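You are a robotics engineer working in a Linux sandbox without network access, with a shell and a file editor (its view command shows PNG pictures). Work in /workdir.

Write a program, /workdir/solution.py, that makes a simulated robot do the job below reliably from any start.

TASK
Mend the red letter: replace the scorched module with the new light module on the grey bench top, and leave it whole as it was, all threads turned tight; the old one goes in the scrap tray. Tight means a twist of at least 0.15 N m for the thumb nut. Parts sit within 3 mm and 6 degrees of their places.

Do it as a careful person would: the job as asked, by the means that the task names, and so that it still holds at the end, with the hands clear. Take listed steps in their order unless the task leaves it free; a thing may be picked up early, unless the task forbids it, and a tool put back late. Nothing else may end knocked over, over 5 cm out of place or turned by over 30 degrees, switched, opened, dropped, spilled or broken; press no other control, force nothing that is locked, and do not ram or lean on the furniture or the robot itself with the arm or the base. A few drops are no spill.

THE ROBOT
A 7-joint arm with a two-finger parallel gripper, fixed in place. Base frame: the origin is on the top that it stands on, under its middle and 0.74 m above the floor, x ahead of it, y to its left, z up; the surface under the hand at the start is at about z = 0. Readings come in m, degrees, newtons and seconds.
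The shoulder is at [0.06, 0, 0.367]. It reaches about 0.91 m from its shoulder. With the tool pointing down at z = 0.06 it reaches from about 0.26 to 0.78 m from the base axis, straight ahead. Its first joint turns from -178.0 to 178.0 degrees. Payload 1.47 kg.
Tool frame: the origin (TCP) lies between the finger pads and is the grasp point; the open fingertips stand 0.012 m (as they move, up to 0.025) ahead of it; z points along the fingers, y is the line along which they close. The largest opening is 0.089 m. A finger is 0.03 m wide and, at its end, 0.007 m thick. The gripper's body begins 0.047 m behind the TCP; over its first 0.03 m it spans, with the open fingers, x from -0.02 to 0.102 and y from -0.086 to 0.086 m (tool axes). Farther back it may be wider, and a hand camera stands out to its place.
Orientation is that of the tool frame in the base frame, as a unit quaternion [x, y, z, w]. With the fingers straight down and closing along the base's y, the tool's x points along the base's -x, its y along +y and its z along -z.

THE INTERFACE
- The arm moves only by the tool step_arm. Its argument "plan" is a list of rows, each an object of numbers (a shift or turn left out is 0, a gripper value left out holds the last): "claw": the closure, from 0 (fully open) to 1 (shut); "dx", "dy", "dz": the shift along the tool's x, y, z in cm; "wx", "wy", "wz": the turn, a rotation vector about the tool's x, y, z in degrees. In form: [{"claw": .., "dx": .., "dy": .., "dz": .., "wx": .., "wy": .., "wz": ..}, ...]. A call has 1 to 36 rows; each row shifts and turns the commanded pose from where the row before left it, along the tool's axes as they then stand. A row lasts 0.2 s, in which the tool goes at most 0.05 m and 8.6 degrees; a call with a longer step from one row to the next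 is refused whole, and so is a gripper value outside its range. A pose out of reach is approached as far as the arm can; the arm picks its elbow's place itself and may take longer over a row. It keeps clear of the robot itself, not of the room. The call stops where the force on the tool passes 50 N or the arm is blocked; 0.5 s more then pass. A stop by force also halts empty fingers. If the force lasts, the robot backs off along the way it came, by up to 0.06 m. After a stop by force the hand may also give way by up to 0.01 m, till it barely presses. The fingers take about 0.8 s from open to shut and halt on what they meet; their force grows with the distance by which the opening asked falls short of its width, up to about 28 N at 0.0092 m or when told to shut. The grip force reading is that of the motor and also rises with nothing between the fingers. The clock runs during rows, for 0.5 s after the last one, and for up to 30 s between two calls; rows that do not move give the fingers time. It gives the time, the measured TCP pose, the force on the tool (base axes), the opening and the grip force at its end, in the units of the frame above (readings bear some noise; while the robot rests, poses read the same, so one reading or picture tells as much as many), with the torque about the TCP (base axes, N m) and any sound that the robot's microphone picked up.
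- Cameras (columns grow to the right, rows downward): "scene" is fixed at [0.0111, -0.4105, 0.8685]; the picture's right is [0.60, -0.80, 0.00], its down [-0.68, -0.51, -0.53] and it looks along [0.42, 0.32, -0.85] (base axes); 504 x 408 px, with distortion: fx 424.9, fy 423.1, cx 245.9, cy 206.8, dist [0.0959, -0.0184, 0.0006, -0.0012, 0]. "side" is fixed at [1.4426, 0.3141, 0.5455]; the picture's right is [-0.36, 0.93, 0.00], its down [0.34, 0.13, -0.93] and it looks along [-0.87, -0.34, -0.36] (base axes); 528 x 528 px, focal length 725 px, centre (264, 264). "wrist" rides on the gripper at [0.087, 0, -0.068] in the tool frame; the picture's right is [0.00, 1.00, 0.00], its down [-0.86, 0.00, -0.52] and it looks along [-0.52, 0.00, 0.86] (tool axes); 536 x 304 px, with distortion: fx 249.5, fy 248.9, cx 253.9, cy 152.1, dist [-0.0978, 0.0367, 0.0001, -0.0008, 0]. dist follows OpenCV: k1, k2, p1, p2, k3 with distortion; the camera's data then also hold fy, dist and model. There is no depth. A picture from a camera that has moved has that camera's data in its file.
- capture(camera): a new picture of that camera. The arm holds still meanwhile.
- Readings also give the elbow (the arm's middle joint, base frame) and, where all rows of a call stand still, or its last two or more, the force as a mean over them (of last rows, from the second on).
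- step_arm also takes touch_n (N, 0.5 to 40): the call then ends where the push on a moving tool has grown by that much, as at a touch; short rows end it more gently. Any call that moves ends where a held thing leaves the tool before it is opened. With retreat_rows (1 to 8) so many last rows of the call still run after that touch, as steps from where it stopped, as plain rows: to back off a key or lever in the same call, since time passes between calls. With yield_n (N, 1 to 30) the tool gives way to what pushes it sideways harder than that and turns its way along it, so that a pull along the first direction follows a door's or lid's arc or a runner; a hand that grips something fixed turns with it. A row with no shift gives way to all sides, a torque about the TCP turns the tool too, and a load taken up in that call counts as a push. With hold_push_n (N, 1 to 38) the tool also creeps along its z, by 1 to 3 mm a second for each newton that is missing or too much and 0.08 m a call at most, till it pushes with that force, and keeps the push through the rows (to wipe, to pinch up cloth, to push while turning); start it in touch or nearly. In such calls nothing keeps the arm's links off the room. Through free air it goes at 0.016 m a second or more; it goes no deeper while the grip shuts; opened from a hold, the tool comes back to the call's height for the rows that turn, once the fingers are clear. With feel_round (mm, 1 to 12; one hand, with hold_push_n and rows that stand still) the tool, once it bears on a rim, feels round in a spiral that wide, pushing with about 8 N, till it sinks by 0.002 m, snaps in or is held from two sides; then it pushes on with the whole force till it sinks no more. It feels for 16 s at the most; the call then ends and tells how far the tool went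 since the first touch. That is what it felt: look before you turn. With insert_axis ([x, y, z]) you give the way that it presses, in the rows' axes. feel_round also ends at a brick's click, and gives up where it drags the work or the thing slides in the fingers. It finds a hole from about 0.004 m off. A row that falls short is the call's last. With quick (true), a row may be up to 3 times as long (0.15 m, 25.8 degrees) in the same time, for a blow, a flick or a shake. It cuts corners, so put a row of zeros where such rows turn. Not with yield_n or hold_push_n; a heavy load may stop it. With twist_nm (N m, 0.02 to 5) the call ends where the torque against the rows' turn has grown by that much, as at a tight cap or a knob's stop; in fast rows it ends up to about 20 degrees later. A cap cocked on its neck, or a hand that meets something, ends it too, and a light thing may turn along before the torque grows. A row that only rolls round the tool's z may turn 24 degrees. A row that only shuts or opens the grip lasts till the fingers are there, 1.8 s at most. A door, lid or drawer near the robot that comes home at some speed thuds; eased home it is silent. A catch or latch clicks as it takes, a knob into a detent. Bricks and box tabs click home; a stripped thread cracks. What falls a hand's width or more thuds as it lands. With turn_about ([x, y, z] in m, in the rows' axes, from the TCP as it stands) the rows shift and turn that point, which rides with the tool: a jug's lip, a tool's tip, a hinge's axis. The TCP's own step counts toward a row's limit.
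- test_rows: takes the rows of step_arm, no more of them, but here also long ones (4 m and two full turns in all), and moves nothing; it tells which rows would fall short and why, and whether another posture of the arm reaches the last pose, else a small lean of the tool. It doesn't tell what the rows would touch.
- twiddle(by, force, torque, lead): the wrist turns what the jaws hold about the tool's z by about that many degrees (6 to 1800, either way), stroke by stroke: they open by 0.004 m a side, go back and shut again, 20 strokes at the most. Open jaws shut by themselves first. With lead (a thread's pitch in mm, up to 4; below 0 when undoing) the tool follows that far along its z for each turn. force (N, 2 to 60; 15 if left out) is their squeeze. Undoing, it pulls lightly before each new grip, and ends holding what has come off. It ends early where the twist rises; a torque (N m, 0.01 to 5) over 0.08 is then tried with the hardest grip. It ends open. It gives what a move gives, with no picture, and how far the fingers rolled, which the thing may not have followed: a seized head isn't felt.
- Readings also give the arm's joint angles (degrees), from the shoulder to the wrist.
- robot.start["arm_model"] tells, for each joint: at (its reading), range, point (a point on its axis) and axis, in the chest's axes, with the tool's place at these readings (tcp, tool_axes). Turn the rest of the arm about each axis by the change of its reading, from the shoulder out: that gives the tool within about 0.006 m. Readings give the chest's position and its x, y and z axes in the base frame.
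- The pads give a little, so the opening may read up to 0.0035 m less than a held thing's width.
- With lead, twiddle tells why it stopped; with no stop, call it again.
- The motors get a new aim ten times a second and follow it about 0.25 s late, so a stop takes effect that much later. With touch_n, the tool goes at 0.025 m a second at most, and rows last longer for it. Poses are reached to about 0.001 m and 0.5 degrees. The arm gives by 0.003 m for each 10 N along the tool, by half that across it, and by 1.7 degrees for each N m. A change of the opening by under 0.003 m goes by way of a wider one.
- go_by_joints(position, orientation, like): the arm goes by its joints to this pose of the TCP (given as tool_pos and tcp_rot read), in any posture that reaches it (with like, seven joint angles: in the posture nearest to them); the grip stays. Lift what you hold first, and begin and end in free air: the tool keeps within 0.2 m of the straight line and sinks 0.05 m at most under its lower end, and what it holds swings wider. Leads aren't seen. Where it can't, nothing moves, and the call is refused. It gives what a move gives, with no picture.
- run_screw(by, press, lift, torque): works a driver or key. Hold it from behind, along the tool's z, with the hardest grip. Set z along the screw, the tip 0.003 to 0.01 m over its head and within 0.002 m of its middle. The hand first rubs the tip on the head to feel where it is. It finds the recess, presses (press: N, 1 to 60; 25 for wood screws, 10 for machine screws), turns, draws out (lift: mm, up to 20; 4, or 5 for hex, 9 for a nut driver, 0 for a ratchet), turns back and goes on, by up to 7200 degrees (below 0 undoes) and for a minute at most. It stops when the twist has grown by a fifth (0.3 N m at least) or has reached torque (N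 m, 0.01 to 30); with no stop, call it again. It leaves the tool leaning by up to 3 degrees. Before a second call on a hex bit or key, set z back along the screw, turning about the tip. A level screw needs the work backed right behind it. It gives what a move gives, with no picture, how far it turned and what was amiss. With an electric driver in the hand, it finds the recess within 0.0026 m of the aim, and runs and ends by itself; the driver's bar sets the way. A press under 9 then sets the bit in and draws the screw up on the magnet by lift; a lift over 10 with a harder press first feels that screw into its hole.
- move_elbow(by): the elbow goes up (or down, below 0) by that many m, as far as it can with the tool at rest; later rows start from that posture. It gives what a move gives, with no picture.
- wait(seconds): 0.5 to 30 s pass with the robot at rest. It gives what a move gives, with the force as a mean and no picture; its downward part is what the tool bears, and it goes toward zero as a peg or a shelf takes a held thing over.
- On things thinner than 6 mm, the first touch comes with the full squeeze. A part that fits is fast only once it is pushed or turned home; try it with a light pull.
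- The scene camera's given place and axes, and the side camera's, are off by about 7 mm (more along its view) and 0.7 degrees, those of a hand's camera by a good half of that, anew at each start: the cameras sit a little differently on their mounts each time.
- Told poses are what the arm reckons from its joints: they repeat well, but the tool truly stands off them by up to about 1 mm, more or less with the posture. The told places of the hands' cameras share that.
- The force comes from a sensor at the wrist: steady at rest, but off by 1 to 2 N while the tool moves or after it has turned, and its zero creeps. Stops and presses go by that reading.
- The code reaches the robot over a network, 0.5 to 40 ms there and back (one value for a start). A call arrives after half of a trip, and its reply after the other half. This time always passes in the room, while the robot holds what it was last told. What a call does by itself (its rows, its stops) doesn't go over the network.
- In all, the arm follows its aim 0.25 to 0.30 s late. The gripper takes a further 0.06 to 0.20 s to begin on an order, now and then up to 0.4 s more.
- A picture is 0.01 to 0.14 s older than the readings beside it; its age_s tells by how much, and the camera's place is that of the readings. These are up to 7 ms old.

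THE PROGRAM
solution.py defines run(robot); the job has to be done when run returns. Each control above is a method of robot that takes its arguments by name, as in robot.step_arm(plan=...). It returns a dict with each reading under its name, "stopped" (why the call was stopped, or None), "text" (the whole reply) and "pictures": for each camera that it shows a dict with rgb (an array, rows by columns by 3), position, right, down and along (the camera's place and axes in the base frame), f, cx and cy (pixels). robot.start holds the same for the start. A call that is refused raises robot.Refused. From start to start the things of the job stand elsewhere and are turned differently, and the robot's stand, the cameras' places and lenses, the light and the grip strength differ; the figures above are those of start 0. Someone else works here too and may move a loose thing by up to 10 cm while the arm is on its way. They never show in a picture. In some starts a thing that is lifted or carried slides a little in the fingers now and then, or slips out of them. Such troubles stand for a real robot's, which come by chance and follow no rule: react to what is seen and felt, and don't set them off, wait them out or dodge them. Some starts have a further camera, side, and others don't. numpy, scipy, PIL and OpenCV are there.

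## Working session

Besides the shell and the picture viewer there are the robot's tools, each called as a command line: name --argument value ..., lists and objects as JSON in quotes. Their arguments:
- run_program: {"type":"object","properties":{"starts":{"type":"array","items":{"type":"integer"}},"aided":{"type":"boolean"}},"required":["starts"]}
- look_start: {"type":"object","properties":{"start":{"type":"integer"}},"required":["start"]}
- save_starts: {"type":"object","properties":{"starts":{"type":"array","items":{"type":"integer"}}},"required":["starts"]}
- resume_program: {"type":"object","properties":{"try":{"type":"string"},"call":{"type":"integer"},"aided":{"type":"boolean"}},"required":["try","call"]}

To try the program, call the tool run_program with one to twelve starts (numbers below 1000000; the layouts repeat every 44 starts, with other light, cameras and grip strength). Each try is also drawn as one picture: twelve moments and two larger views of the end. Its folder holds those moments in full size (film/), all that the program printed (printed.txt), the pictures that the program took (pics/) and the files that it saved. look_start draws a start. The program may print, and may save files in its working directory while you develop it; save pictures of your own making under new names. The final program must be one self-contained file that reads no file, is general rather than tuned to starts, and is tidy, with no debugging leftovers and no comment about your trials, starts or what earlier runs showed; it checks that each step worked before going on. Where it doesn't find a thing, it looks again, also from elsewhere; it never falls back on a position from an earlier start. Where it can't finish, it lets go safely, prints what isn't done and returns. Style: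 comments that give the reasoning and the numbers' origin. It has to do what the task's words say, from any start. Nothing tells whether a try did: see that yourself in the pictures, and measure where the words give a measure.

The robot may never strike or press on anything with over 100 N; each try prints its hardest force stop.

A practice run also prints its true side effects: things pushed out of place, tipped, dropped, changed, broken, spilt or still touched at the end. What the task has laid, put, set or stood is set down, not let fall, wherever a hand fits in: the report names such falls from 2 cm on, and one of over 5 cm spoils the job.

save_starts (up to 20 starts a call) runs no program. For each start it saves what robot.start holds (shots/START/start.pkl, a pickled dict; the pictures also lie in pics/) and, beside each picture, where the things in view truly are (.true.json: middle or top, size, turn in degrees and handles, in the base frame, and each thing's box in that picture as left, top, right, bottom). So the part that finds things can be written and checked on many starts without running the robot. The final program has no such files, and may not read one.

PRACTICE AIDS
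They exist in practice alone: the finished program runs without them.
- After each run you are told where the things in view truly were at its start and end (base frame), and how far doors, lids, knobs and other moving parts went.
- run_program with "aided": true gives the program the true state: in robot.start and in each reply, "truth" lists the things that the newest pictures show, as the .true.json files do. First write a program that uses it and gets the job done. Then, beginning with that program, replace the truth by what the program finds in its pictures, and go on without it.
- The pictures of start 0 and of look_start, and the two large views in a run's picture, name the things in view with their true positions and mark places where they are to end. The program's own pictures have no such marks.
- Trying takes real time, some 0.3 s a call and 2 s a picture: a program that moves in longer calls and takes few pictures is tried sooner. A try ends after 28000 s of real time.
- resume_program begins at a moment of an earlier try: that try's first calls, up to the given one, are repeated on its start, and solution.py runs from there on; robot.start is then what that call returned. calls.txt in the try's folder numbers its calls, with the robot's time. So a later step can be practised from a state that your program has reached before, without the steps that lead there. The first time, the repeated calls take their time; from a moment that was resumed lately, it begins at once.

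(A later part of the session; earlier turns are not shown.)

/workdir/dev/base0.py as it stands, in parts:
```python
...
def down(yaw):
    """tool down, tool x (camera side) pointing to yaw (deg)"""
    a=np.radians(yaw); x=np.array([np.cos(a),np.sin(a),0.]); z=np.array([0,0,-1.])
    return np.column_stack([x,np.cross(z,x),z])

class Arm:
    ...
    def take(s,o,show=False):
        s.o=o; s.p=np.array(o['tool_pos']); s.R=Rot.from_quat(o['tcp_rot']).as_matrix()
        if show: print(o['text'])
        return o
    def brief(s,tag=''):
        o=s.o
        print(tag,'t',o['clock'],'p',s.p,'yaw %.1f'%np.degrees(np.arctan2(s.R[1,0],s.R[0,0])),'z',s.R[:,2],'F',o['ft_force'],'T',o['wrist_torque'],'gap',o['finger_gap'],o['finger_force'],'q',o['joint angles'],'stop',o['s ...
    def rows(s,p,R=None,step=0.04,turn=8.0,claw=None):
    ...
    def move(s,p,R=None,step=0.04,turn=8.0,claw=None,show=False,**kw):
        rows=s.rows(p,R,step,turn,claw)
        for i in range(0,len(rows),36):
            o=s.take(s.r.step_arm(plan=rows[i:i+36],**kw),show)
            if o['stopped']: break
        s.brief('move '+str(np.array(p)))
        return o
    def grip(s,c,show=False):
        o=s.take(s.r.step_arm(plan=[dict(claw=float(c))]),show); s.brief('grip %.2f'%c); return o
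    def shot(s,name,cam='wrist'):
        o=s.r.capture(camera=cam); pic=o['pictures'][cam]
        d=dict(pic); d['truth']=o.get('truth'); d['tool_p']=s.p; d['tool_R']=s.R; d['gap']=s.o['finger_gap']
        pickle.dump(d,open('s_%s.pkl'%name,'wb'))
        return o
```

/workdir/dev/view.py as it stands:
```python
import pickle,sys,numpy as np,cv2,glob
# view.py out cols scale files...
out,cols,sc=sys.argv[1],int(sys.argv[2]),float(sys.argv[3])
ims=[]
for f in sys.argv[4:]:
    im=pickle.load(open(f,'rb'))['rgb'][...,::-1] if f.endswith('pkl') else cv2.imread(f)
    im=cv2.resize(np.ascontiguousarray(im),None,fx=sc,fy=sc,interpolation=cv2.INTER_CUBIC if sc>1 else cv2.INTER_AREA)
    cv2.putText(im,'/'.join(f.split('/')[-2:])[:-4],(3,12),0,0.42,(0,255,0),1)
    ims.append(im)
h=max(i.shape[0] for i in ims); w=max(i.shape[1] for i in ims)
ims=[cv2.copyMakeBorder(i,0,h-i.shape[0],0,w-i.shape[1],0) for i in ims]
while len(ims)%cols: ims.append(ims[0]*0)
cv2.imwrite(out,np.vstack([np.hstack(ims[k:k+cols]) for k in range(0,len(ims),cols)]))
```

View /workdir/dev/m.png

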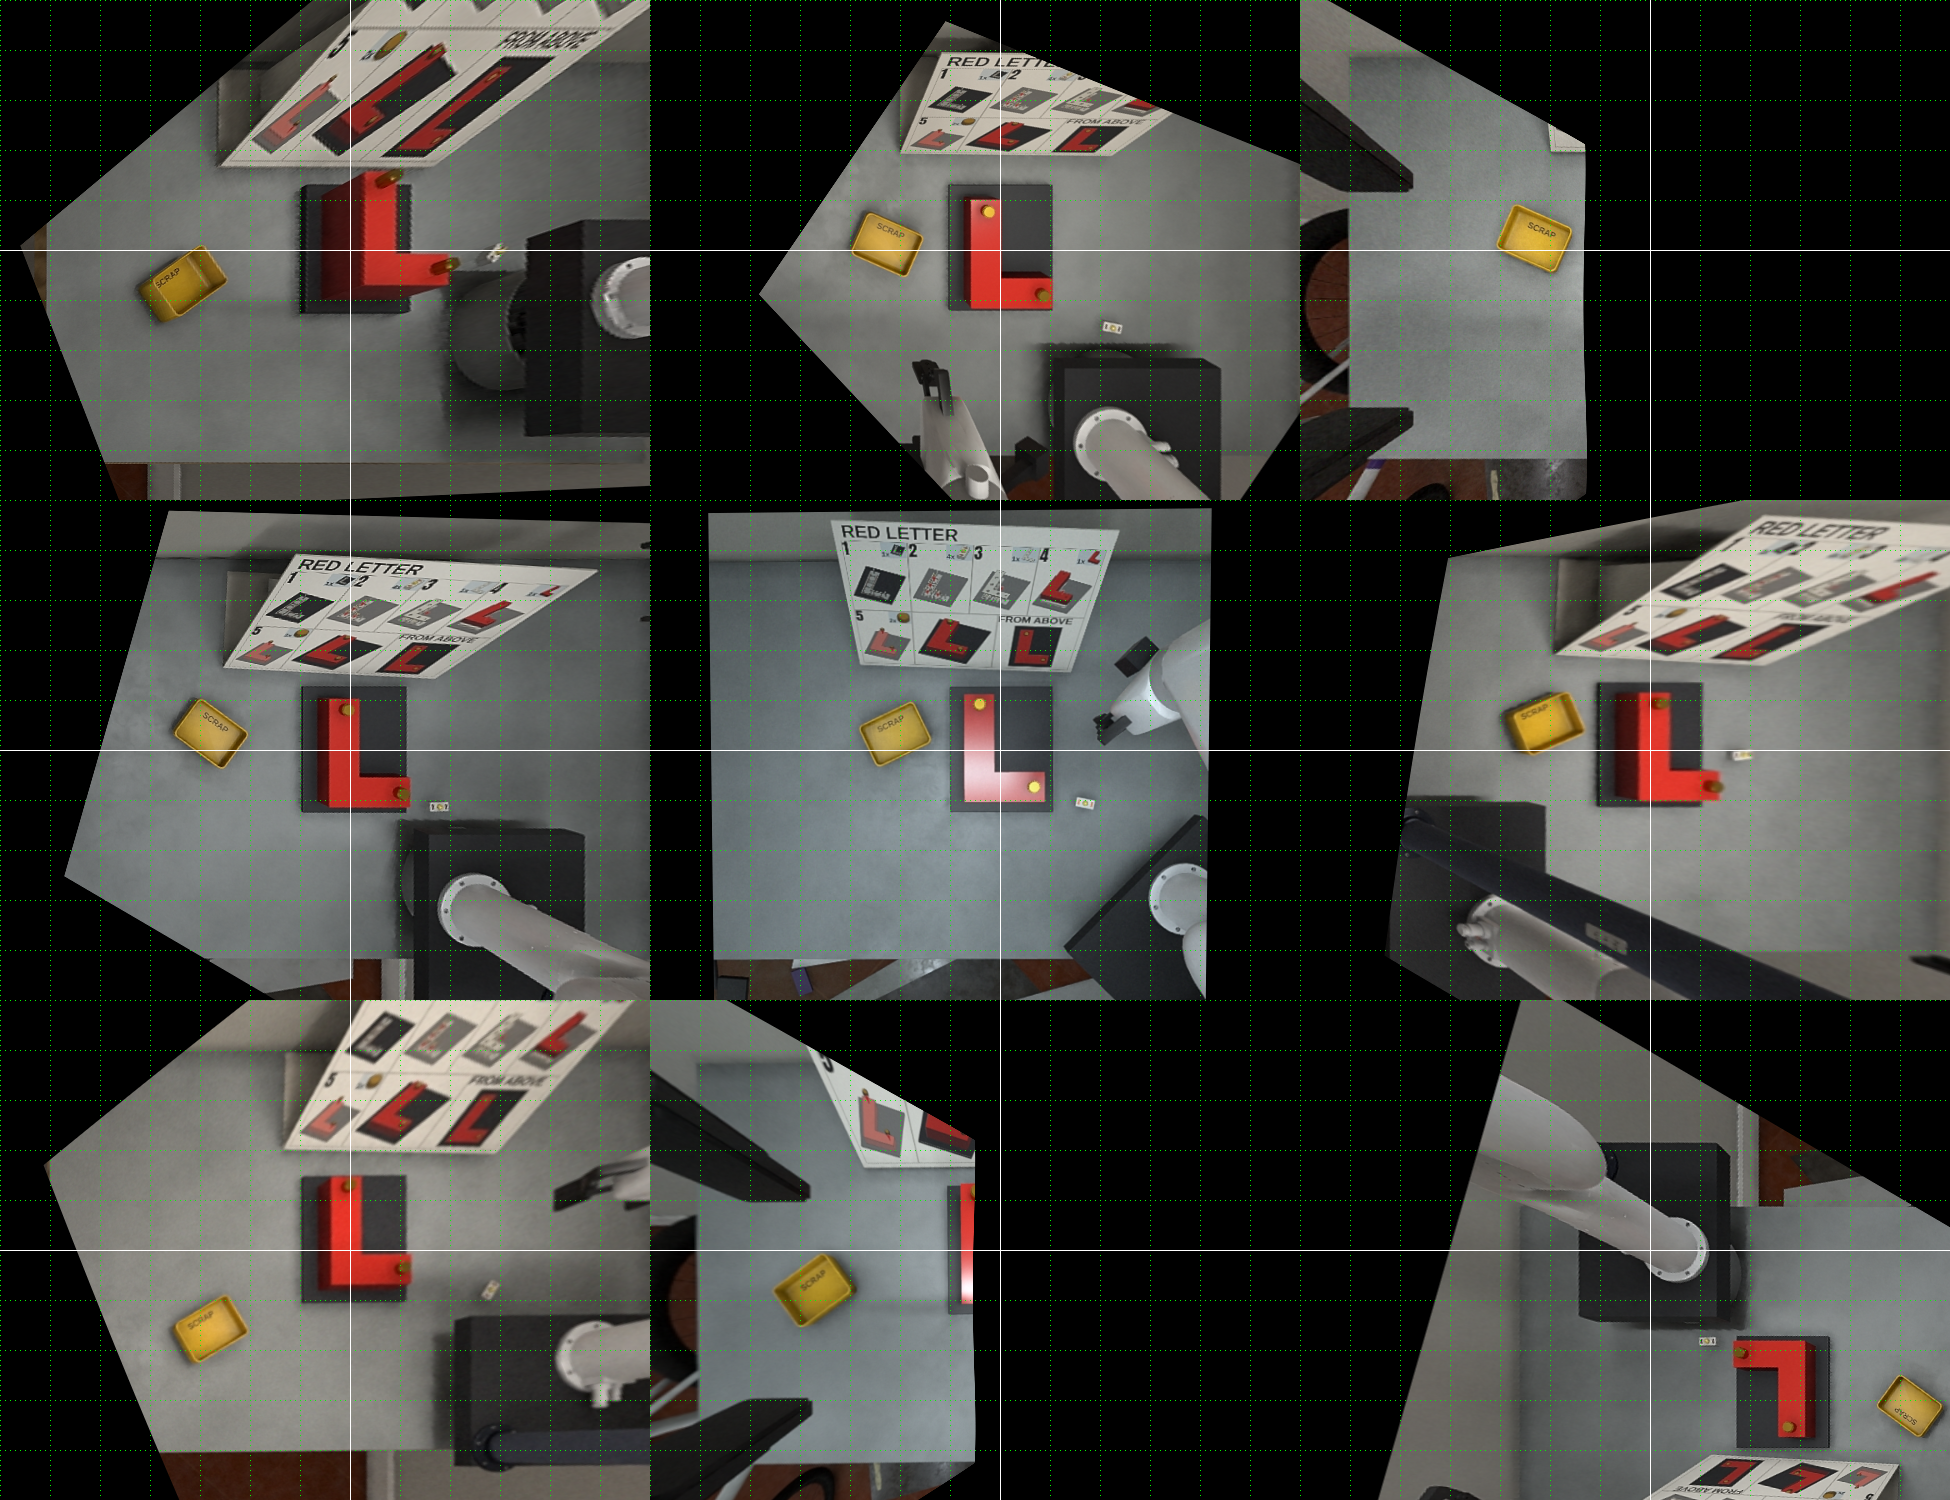

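```bash
cd /workdir; cat >> dev/base0.py <<'E'

class Kin:
    def __init__(s,start):
        m=start['arm_model']; s.q0=np.array(m['at']); s.lim=np.array(m['range'])
        C=np.array(start['chest axes']).T; c=np.array(start['chest position'])
        s.pt=np.array(m['point'])@C.T+c; s.ax=np.array(m['axis'])@C.T; s.ax/=np.linalg.norm(s.ax,axis=1)[:,None]
        s.tcp=C@np.array(m['tcp'])+c; s.R=Rot.from_matrix(C@np.array(m['tool_axes']).T).as_matrix()
    def fk(s,q):
        R=np.eye(3); t=np.zeros(3); pts=[];axs=[]
        Rs=Rot.from_rotvec(s.ax*np.radians(np.array(q)-s.q0)[:,None]).as_matrix()
        for i in range(7):
            pts.append(R@s.pt[i]+t); axs.append(R@s.ax[i])
            t=t+R@(s.pt[i]-Rs[i]@s.pt[i]); R=R@Rs[i]
        return R@s.tcp+t,R@s.R,np.array(pts),np.array(axs)
    def ik(s,p,R,q3=0.):
        w=np.array(p)-R[:,2]*0.25
        az=np.degrees(np.arctan2(w[1],w[0]-0.06)); yaw=np.degrees(np.arctan2(R[1,0],R[0,0]))
        q=np.array([az,0,q3,125,0,55,(az-yaw+180)%360-180.])
        for it in range(60):
            pp,RR,pts,axs=s.fk(q)
            e=np.r_[p-pp,0.3*Rot.from_matrix(R@RR.T).as_rotvec()]
            if np.linalg.norm(e)<1e-5: break
            J=np.vstack([np.cross(axs,pp-pts).T,0.3*axs.T]); J[:,2]=0
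            dq=np.degrees(J.T@np.linalg.solve(J@J.T+1e-4*np.eye(6),e))
            q=q+dq*min(1,20/np.abs(dq).max())
        return q,np.linalg.norm(e)
def goj(a,p,R):
    q,e=a.k.ik(np.array(p),R); print('goj',p,q,e)
    a.take(a.r.go_by_joints(position=[float(v) for v in p],orientation=Rot.from_matrix(R).as_quat().tolist(),like=q.tolist())); a.brief('goj')
def extra(o):
    return {k:v for k,v in o.items() if k not in ('text','truth','pictures','chest position','chest axes','elbow','joint angles','tcp_rot')}
E
cat > dev/t2.py <<'E'
def run(robot):
    a=Arm(robot); a.k=Kin(robot.start)
    T=robot.start['truth']; sh=[t for t in T if t['name']=='letter shell'][0]
    c=np.array(sh['centre'])*[1,1,0]; Y=sh['yaw']; RL=Rot.from_euler('z',Y,degrees=True).as_matrix()
    L=lambda *v: c+RL@np.array(v)
    a.move(a.p*[1,1,0]+[0,0,0.36])
    goj(a,L(-0.048,0,0.3),down(Y+180)); a.shot('ov0')
    k=0
    for yaw,p in ((180,(0,0,0.2)),(240,(0,0,0.2)),(120,(0,0,0.2)),(30,(0,0,0.2)),(180,(-0.048,0.082,0.14)),(180,(-0.048,0.082,0.10))):
        a.move(L(*p),down(Y+yaw)); a.shot('v%d'%k); k+=1
    a.grip(0.6)
    for i in range(3): a.move(L(-0.048,0.082,0.078),down(Y+180),step=0.01)
    a.shot('atnut')
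    o=a.take(robot.twiddle(by=-360,force=20,torque=0.5,lead=-1.0)); print(extra(o)); a.brief(); a.shot('tw1')
    o=a.take(robot.twiddle(by=-1800,force=20,torque=0.5,lead=-1.0)); print(extra(o)); a.brief(); o=a.shot('tw2'); print(o['truth'])
E
cat dev/base0.py dev/t2.py > solution.py; cat > dev/k.py <<'E'
exec(open('dev/base0.py').read())
s=pickle.load(open('shots/2/start.pkl','rb')); k=Kin(s)
for p in ([0.304,-0.247,0.078],[0.202,-0.091,0.078],[0.102,-0.191,0.078],[0.202,-0.041,0.078],[0.256,-0.165,0.2],[0.256,-0.165,0.35],[0.256,-0.115,0.3],[0.25,-0.04,0.04],[0.66,-0.09,0.03],[0.62,0.3,0.2]):
    print(p,*k.ik(np.array(p),down(0)))
print(k.fk(np.zeros(7)))
E
python3 dev/k.py
```

```text
[0.304, -0.247, 0.078] [-45.3239  13.1213   0.     153.7111  -0.003   13.1624 -45.3403] 5.565673234823557e-06
[0.202, -0.091, 0.078] [-32.6276  -9.2021   0.     187.4994  -0.033    1.6981 -32.6145] 3.857219905272826e-06
[0.102, -0.191, 0.078] [-77.5758  -4.9061   0.     182.4314  -0.0268   2.4701 -77.5689] 1.1266389179374766e-06
[0.202, -0.041, 0.078] [-16.0828 -13.5761   0.     191.5566  -0.0404   2.0149 -16.0622] 2.0709154549969513e-06
[0.256, -0.165, 0.2] [-40.0612 -32.0027   0.     168.817   -0.0048  43.1811 -40.076 ] 5.944605675658043e-06
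[0.256, -0.165, 0.35] [-40.0599 -45.1607   0.     150.2304  -0.0037  74.925  -40.0757] 7.3402688526969895e-06
[0.256, -0.115, 0.3] [-30.3678 -51.6727   0.     161.5008  -0.0041  70.1673 -30.3831] 1.9697507999332845e-07
[0.25, -0.04, 0.04] [-11.8525  14.426    0.     179.2541  -0.0002 -13.685  -11.8723] 3.356578183259359e-06
[0.66, -0.09, 0.03] [-8.5118 52.2541  0.     91.0345  0.0009 36.7067 -8.5298] 7.256771895494023e-07
[0.62, 0.3, 0.2] [28.1939 39.4913  0.     82.0481  0.0002 58.456  28.1768] 1.428861458257763e-07
(array([-0.0412, -0.    ,  1.2495]), array([[-1.    , -0.0001,  0.0001],
       [ 0.0001, -1.    ,  0.    ],
       [ 0.0001,  0.    ,  1.    ]]), array([[ 0.0599, -0.    ,  0.3672],
       [ 0.0599, -0.    ,  0.3672],
       [ 0.0599, -0.    ,  0.6603],
       [ 0.1124, -0.    ,  0.6602],
       [ 0.0349,  0.    ,  1.0027],
       [ 0.0349,  0.    ,  1.0027],
       [-0.0411,  0.    ,  1.0997]]), array([[ 0.    ,  0.    ,  1.    ],
       [ 0.0002,  1.    ,  0.    ],
       [-0.    , -0.    ,  1.    ],
       [ 0.0002,  1.    , -0.    ],
       [ 0.0001,  0.    ,  1.    ],
       [ 0.0002,  1.    , -0.    ],
       [ 0.0001,  0.    ,  1.    ]]))
```

run_program --starts '[18]' --aided true

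```text
start 18: the program ran to its end; ended at 122 s after 24 calls; force stops 0; side effects: none; picture: runs/005_start18/film.png
truly, at the start (base frame, m): light module middle [0.425, -0.049, 0.008], turned 5.0 degrees; letter shell middle [0.306, -0.315, 0.03], turned -180.0 degrees; thumb nut middle [0.354, -0.397, 0.057], turned 180.0 degrees; thumb nut middle [0.252, -0.241, 0.057], turned 180.0 degrees; scrap tray top [0.589, -0.162, 0.004], turned 146.0 degrees; letter plaque middle [0.308, -0.315, 0.03], turned -180.0 degrees; leaflet middle [0.253, -0.567, 0.133], turned -177.0 degrees; scrap tray middle [0.589, -0.162, 0.013], turned 146.0 degrees
truly, at the end (base frame, m): light module middle [0.425, -0.049, 0.008], turned 5.0 degrees; letter shell middle [0.305, -0.313, 0.03], turned -180.0 degrees; thumb nut middle [0.353, -0.395, 0.06], turned -40.0 degrees; thumb nut middle [0.251, -0.239, 0.057], turned -180.0 degrees; scrap tray top [0.589, -0.162, 0.004], turned 146.0 degrees; letter plaque middle [0.307, -0.313, 0.03], turned -180.0 degrees; leaflet middle [0.253, -0.567, 0.133], turned -177.0 degrees; scrap tray middle [0.589, -0.162, 0.013], turned 146.0 degrees
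4, -0.6, -0.7] T [0.05, 0.2, 0.03] gap 0.0353 0.1 q [-57.7, 30.2, 4.0, 122.4, -4.0, 27.6, -50.7] stop None
move [ 0.354 -0.397  0.078] t 23.8 p [ 0.3552 -0.3977  0.0784] yaw 0.0 z [ 0.006 -0.004 -1.   ] F [-0.3, -0.7, -1.0] T [0.07, 0.1, 0.02] gap 0.0353 0.0 q [-57.5, 30.2, 3.9, 122.7, -4.1, 26.9, -50.5] stop None
move [ 0.354 -0.397  0.078] t 24.5 p [ 0.3531 -0.3964  0.0775] yaw 0.0 z [-0.008 -0.    -1.   ] F [0.3, -0.8, -0.7] T [0.09, 0.2, 0.03] gap 0.0353 0.0 q [-57.1, 30.2, 3.4, 122.6, -4.6, 27.5, -50.0] stop None
{'stopped': None, 'clock': 59.3, 'tool_pos': [0.3532, -0.3967, 0.0784], 'ft_force': [0.2, -0.7, -0.6], 'mean force': [0.23, -0.62, -0.71], 'wrist_torque': [0.07, 0.18, 0.02], 'finger_gap': 0.0353, 'finger_force': 0.0, 'fingers rolled': -360.0, 'strokes': 4}
 t 59.3 p [ 0.3532 -0.3967  0.0784] yaw 0.3 z [-0.004  0.004 -1.   ] F [0.2, -0.7, -0.6] T [0.07, 0.18, 0.02] gap 0.0353 0.0 q [-54.6, 30.1, 1.0, 122.6, -1.1, 27.7, -53.0] stop None
{'stopped': None, 'clock': 121.8, 'tool_pos': [0.3537, -0.3944, 0.0812], 'ft_force': [0.2, -0.2, -0.3], 'mean force': [0.23, -0.1, -0.35], 'wrist_torque': [0.02, 0.08, 0.02], 'finger_gap': 0.0353, 'finger_force': 0.0, 'fingers rolled': -860.0, 'strokes': 6}
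 t 121.8 p [ 0.3537 -0.3944  0.0812] yaw 140.8 z [-0.0116 -0.0086 -0.9999] F [0.2, -0.2, -0.3] T [0.02, 0.08, 0.02] gap 0.0353 0.0 q [-78.7, 32.6, 24.6, 122.0, -27.8, 30.8, -174.0] stop None
[{'name': 'light module', 'centre': [0.425, -0.049, 0.008], 'size': [0.036, 0.018, 0.016], 'yaw': 5.0, 'tilt': 0, 'foot_top_z': [0.0, 0.017]}, {'name': 'letter shell', 'centre': [0.305, -0.313, 0.03], 'size': [0.152, 0.204, 0.04], 'yaw': -180.0, 'tilt': 0, 'foot_top_z': [0.01, 0.05]}, {'name': 'thumb nut', 'centre': [0.353, -0.395, 0.06], 'size': [0.023, 0.023, 0.014], 'yaw': -40.0, 'tilt': 0, 'foot_top_z': [0.053, 0.067]}, {'name': 'thumb nut', 'centre': [0.251, -0.239, 0.057], 'size': [0.023, 0.023, 0.014], 'yaw': -180.0, 'tilt': 0, 'foot_top_z': [0.05, 0.064]}, {'name': 'scrap tray', 'top': [0.589, -0.162, 0.004], 'size': [0.114, 0.084], 'yaw': 146.0}, {'name': 'letter plaque', 'centre': [0.307, -0.313, 0.03], 'size': [0.205, 0.25, 0.059], 'yaw': -180.0, 'tilt': 0, 'foot_top_z': [0.0, 0.059]}, {'name': 'leaflet', 'centre': [0.253, -0.567, 0.133], 'size': [0.42, 0.193, 0.265], 'yaw': -177.0, 'tilt': 0, 'foot_top_z': [0.0, 0.265]}, {'name': 'scrap tray', 'centre': [0.589, -0.162, 0.013], 'size': [0.12, 0.09, 0.025], 'yaw': 146.0, 'tilt': 0, 'foot_top_z': [0.0, 0.025]}]
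```

```bash
cd /workdir; cut -c1-260 runs/005_start18/printed.txt | head -13; python3 dev/view.py dev/m.png 3 1.2 runs/005_start18/s_{ov0,v0,v1,v3,v4,v5,atnut,tw1,tw2}.pkl
```

```text
move [ 0.3526 -0.3896  0.36  ] t 1.3 p [ 0.3524 -0.3896  0.3603] yaw -180.0 z [ 0.002 -0.002 -1.   ] F [-0.4, 0.4, 0.4] T [-0.06, -0.05, 0.01] gap 0.0888 0.0 q [-47.8, 2.1, -5.4, 109.1, 0.2, 68.7, 126.8] stop None
goj [ 0.354 -0.315  0.3  ] [-46.9995  -5.5636   0.     127.7863   0.0034  57.7672 -46.9972] 4.942223456449606e-06
goj t 5.4 p [ 0.3541 -0.3143  0.3001] yaw -0.1 z [ 0.     0.004 -1.   ] F [0.0, -0.8, -0.7] T [0.07, 0.14, 0.01] gap 0.0888 0.0 q [-39.7, -5.6, -7.1, 127.7, -0.7, 58.0, -46.4] stop None
move [ 0.306 -0.315  0.2  ] t 6.6 p [ 0.3058 -0.3164  0.2004] yaw 0.1 z [ 0.004 -0.004 -1.   ] F [-0.1, -1.1, -0.5] T [0.12, 0.12, 0.02] gap 0.0888 0.1 q [-41.6, -1.4, -10.6, 141.7, -0.3, 39.4, -52.1] stop None
move [ 0.306 -0.315  0.2  ] t 8.7 p [ 0.3059 -0.3146  0.1993] yaw 59.9 z [-0.0045 -0.0003 -1.    ] F [0.4, -1.0, -0.7] T [0.11, 0.19, 0.02] gap 0.0888 0.1 q [-39.9, -1.2, -11.9, 141.7, -0.8, 39.7, -111.2] stop None
move [ 0.306 -0.315  0.2  ] t 12.3 p [ 0.3058 -0.3148  0.1998] yaw -59.8 z [ 0.0007 -0.0027 -1.    ] F [-0.1, -0.6, -1.0] T [0.05, 0.11, 0.02] gap 0.0888 0.0 q [-40.2, -1.5, -11.8, 141.9, -0.4, 39.4, 8.1] stop None
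move [ 0.306 -0.315  0.2  ] t 15.2 p [ 0.3056 -0.3147  0.1996] yaw -150.2 z [ 0.0009  0.0044 -1.    ] F [0.4, -0.2, -0.2] T [0.01, 0.1, 0.01] gap 0.0888 0.1 q [-40.5, -1.3, -11.6, 141.6, -0.1, 39.8, 98.2] stop None
move [ 0.354 -0.397  0.14 ] t 19.6 p [ 0.3541 -0.3966  0.1403] yaw 0.6 z [-0.004 -0.008 -1.   ] F [0.0, -0.6, -1.0] T [0.06, 0.16, 0.02] gap 0.0888 0.1 q [-58.2, 21.3, 4.9, 123.3, -3.8, 35.2, -51.1] stop None
move [ 0.354 -0.397  0.1  ] t 20.6 p [ 0.3549 -0.3976  0.1003] yaw 0.0 z [ 0.     0.004 -1.   ] F [0.4, -0.8, -0.5] T [0.09, 0.21, 0.02] gap 0.0888 0.0 q [-58.0, 27.1, 4.4, 122.7, -3.7, 30.5, -50.9] stop None
grip 0.60 t 21.9 p [ 0.3543 -0.3964  0.1   ] yaw 0.0 z [ 0.     0.004 -1.   ] F [-0.3, -0.7, -0.7] T [0.07, 0.1, 0.03] gap 0.0353 0.0 q [-58.0, 27.0, 4.4, 122.9, -3.7, 30.3, -50.9] stop None
move [ 0.354 -0.397  0.078] t 23.0 p [ 0.3537 -0.3972  0.0783] yaw 0.0 z [ 0.     0.004 -1.   ] F [0.4, -0.6, -0.7] T [0.05, 0.2, 0.03] gap 0.0353 0.1 q [-57.7, 30.2, 4.0, 122.4, -4.0, 27.6, -50.7] stop None
move [ 0.354 -0.397  0.078] t 23.8 p [ 0.3552 -0.3977  0.0784] yaw 0.0 z [ 0.006 -0.004 -1.   ] F [-0.3, -0.7, -1.0] T [0.07, 0.1, 0.02] gap 0.0353 0.0 q [-57.5, 30.2, 3.9, 122.7, -4.1, 26.9, -50.5] stop None
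move [ 0.354 -0.397  0.078] t 24.5 p [ 0.3531 -0.3964  0.0775] yaw 0.0 z [-0.008 -0.    -1.   ] F [0.3, -0.8, -0.7] T [0.09, 0.2, 0.03] gap 0.0353 0.0 q [-57.1, 30.2, 3.4, 122.6, -4.6, 27.5, -50.0] stop None
```

View /workdir/dev/m.png

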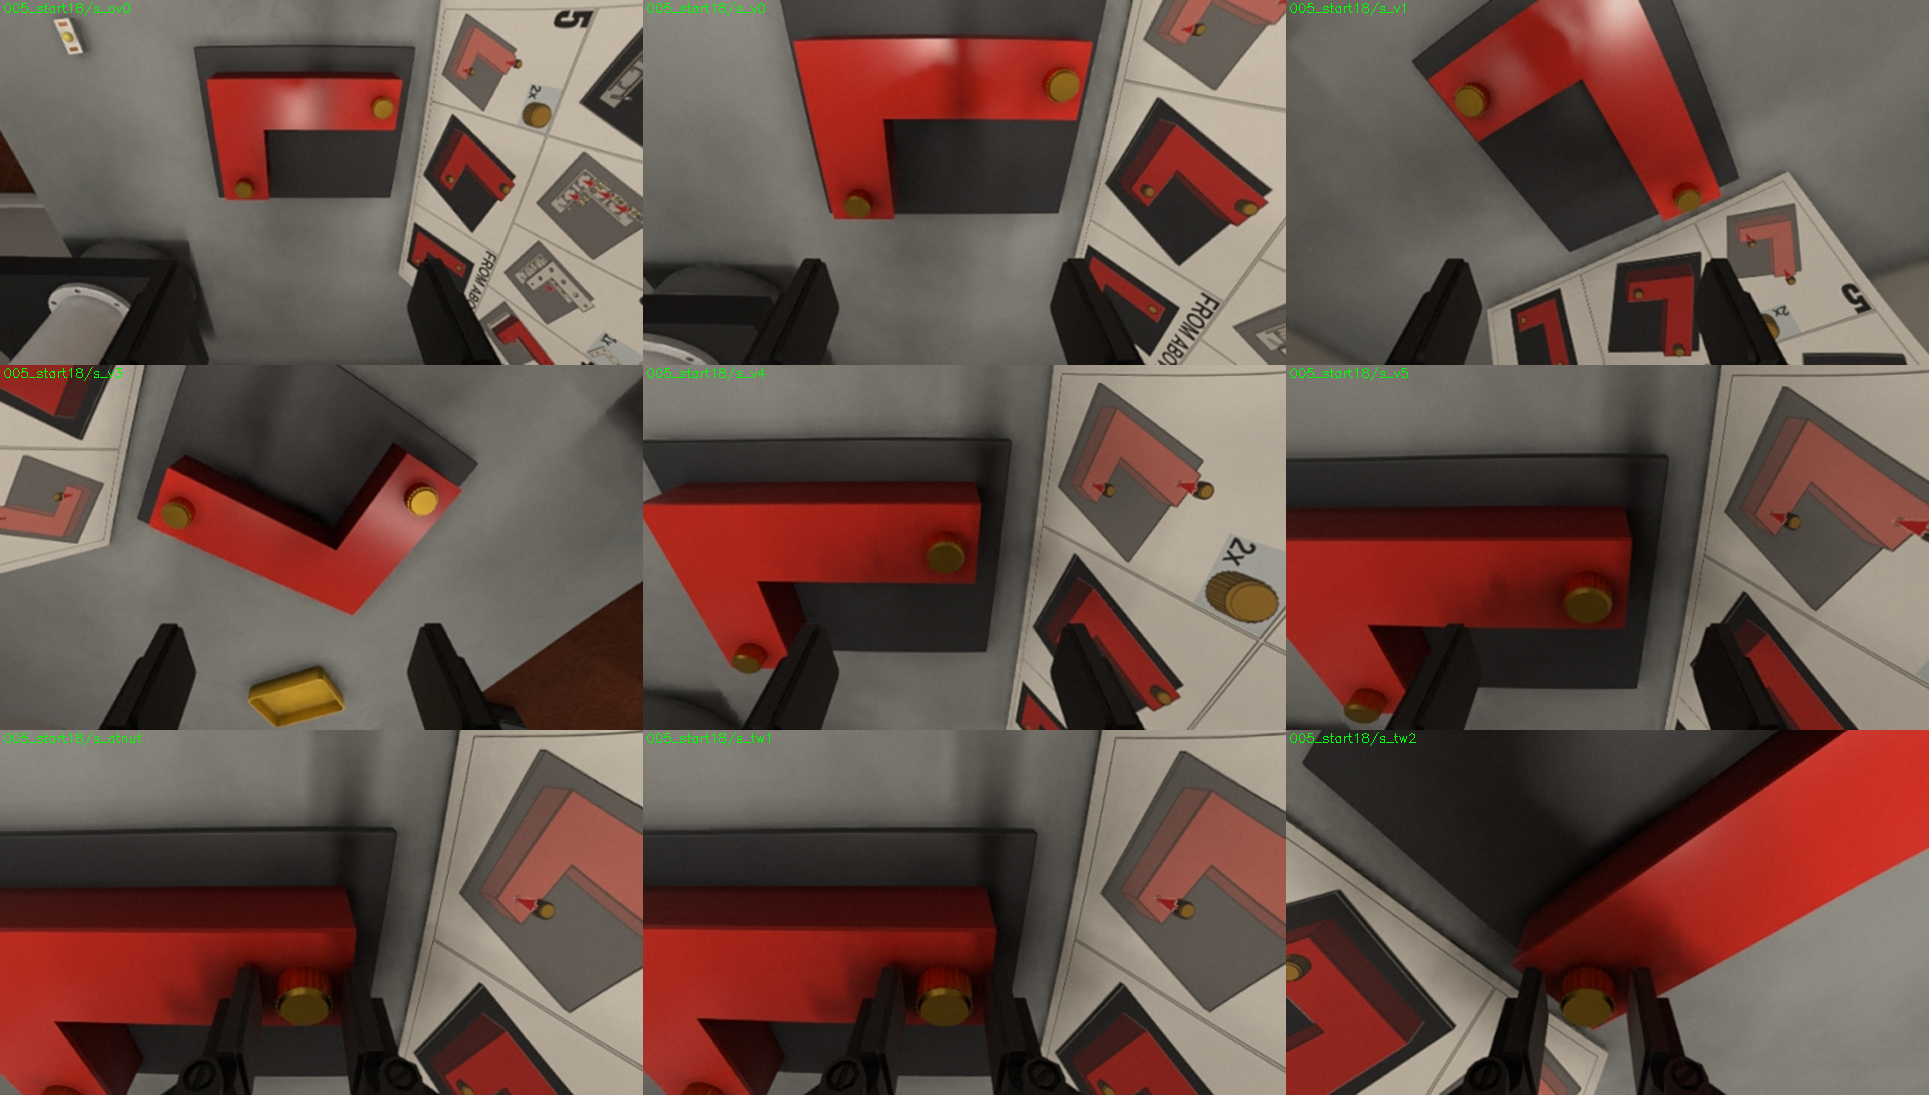

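```bash
cd /workdir; cat > dev/t3.py <<'E'
def run(robot):
    a=Arm(robot); a.k=Kin(robot.start)
    a.move(a.p*[1,1,0]+[0,0,0.36])
    P=np.array([0.40,-0.15,0.12]); R=down(0)
    goj(a,P,R)
    cmd=P.copy(); Rc=R.copy()
    def st(rows,**kw):
        nonlocal cmd,Rc
        for r in rows:
            cmd=cmd+Rc@np.array([r.get('dx',0),r.get('dy',0),r.get('dz',0)])/100
            Rc=Rc@Rot.from_rotvec([r.get('wx',0),r.get('wy',0),r.get('wz',0)],degrees=True).as_matrix()
        o=a.take(robot.step_arm(plan=rows,**kw))
        print(rows[0],len(rows),kw or '','cmd',np.round((cmd-P)*1000,1),'err',np.round((a.p-cmd)*1000,1),np.round(Rot.from_matrix(a.R@Rc.T).as_rotvec(degrees=True),2),o['joint angles'],o['ft_force'],o.get('mean force'))
    for i in range(3): st([dict(dx=0.)])
    st([dict(dx=0.)]*10)
    for i in range(8): st([dict(dx=0.03)])
    for i in range(8): st([dict(dx=-0.03)])
    for i in range(6): st([dict(dy=0.05)])
    for i in range(6): st([dict(dy=-0.05)])
    for i in range(6): st([dict(dz=1.)])
    for i in range(3): st([dict(dz=-1.)]*2)
    st([dict(dz=0.3)]*10,touch_n=3)
    st([dict(dz=-0.3)]*10)
    for i in range(3): st([dict(wz=24.)]*2)
    for i in range(3): st([dict(wz=-24.)]*2)
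    for i in range(3):
        st([dict(dx=3.,dy=3.)]*3);st([dict(dx=0.)]*3); st([dict(dx=-3.,dy=-3.)]*3); st([dict(dx=0.)]*3)
E
cat dev/base0.py dev/t3.py > solution.py
```

```text
(no output)
```

run_program --starts '[18]' --aided true

```text
start 18: the program ran to its end; ended at 62 s after 63 calls; force stops 0; side effects: none; picture: runs/006_start18/film.png
truly, at the start (base frame, m): light module middle [0.425, -0.049, 0.008], turned 5.0 degrees; letter shell middle [0.306, -0.315, 0.03], turned -180.0 degrees; thumb nut middle [0.354, -0.397, 0.057], turned 180.0 degrees; thumb nut middle [0.252, -0.241, 0.057], turned 180.0 degrees; scrap tray top [0.589, -0.162, 0.004], turned 146.0 degrees; letter plaque middle [0.308, -0.315, 0.03], turned -180.0 degrees; leaflet middle [0.253, -0.567, 0.133], turned -177.0 degrees; scrap tray middle [0.589, -0.162, 0.013], turned 146.0 degrees
truly, at the end (base frame, m): light module middle [0.425, -0.049, 0.008], turned 5.0 degrees; letter shell middle [0.306, -0.315, 0.03], turned -180.0 degrees; thumb nut middle [0.354, -0.397, 0.057], turned 180.0 degrees; thumb nut middle [0.252, -0.241, 0.057], turned 180.0 degrees; scrap tray top [0.589, -0.162, 0.004], turned 146.0 degrees; letter plaque middle [0.308, -0.315, 0.03], turned -180.0 degrees; scrap tray middle [0.589, -0.162, 0.013], turned 146.0 degrees; leaflet middle [0.253, -0.567, 0.133], turned -177.0 degrees
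-0.7 -0.1 -0.6] [ 0.01  0.16 -0.16] [-15.3, 7.5, -8.1, 149.5, 2.7, 23.3, 70.3] [-0.1, 0.3, 0.4] None
{'wz': 24.0} 2  cmd [0. 0. 0.] err [-0.4 -0.3 -0.3] [ 0.18 -0.18 -0.36] [-9.5, 7.5, -13.7, 149.5, 4.9, 23.1, 116.8] [0.0, 0.7, 0.3] None
{'wz': -24.0} 2  cmd [0. 0. 0.] err [ 0.  -0.3  0. ] [0.09 0.08 0.09] [-14.6, 7.5, -8.8, 149.3, 3.0, 23.4, 69.8] [0.1, 0.2, 0.6] None
{'wz': -24.0} 2  cmd [0. 0. 0.] err [0.  0.  0.1] [-0.1   0.05  0.2 ] [-19.4, 7.4, -4.2, 149.4, 1.0, 23.3, 23.4] [-0.1, -0.4, -0.1] None
{'wz': -24.0} 2  cmd [0. 0. 0.] err [-0.1  0.1  0. ] [-0.23  0.    0.11] [-24.2, 7.3, 0.4, 149.6, -0.8, 23.0, -23.2] [0.1, 0.1, -0.1] None
{'dx': 3.0, 'dy': 3.0} 3  cmd [ 90. -90.   0.] err [-0.5 -0.2 -0.3] [-0.11  0.11 -0.11] [-28.1, 23.9, -1.1, 123.5, 0.5, 32.7, -29.3] [0.5, -0.6, 0.0] None
{'dx': 0.0} 3  cmd [ 90. -90.   0.] err [ 0.2  0.4 -0.1] [-0.23  0.   -0.11] [-28.0, 23.9, -1.1, 123.6, 0.4, 32.4, -29.1] [-0.1, 0.1, 0.0] [0.04, -0.21, -0.06]
{'dx': -3.0, 'dy': -3.0} 3  cmd [0. 0. 0.] err [0.  0.3 0.1] [-0.34 -0.23 -0.11] [-23.5, 7.1, -0.2, 149.8, -0.7, 22.8, -22.9] [0.6, -0.2, 0.1] None
{'dx': 0.0} 3  cmd [0. 0. 0.] err [ 0.1  0.1 -0.1] [-0.34  0.   -0.11] [-23.6, 7.3, -0.1, 149.6, -0.6, 23.1, -23.1] [0.6, -0.3, 0.4] [0.41, -0.35, 0.19]
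{'dx': 3.0, 'dy': 3.0} 3  cmd [ 90. -90.   0.] err [ 0.2 -0.1 -0.2] [-0.23  0.11 -0.23] [-27.6, 23.9, -1.5, 123.6, 0.8, 32.5, -29.4] [0.3, 0.2, -0.5] None
{'dx': 0.0} 3  cmd [ 90. -90.   0.] err [-0.   0.  -0.3] [-0.34  0.   -0.11] [-27.6, 23.9, -1.5, 123.7, 0.7, 32.3, -29.4] [0.0, -0.1, 0.0] [0.15, -0.15, -0.04]
{'dx': -3.0, 'dy': -3.0} 3  cmd [0. 0. 0.] err [-0.6  0.6  0.4] [-0.23 -0.11 -0.11] [-23.1, 7.1, -0.6, 149.8, -0.1, 23.0, -23.5] [0.2, -0.4, 0.1] None
{'dx': 0.0} 3  cmd [0. 0. 0.] err [-0.2 -0.3  0. ] [-0.    0.11 -0.11] [-23.3, 7.3, -0.5, 149.4, 0.1, 23.4, -23.8] [0.3, -0.1, 0.1] [0.45, -0.06, 0.15]
{'dx': 3.0, 'dy': 3.0} 3  cmd [ 90. -90.   0.] err [-0.4 -0.3 -0.5] [ 0.23  0.23 -0.23] [-27.3, 24.1, -1.9, 123.3, 1.4, 33.0, -30.1] [0.3, -0.5, 0.2] None
{'dx': 0.0} 3  cmd [ 90. -90.   0.] err [-0.3  0.   0.1] [-0.    0.11 -0.11] [-27.2, 23.9, -1.9, 123.4, 1.4, 32.7, -30.0] [0.2, -0.2, -0.2] [0.2, -0.17, -0.12]
{'dx': -3.0, 'dy': -3.0} 3  cmd [0. 0. 0.] err [-0.8  0.   0. ] [-0.11 -0.11 -0.11] [-22.7, 7.2, -1.1, 149.7, 0.1, 23.1, -23.7] [0.0, 0.1, -0.3] None
{'dx': 0.0} 3  cmd [0. 0. 0.] err [-0.5  0.   0. ] [-0.    0.11 -0.11] [-22.8, 7.3, -1.0, 149.4, 0.3, 23.4, -23.9] [0.2, -0.2, -0.2] [0.15, -0.14, 0.08]
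```

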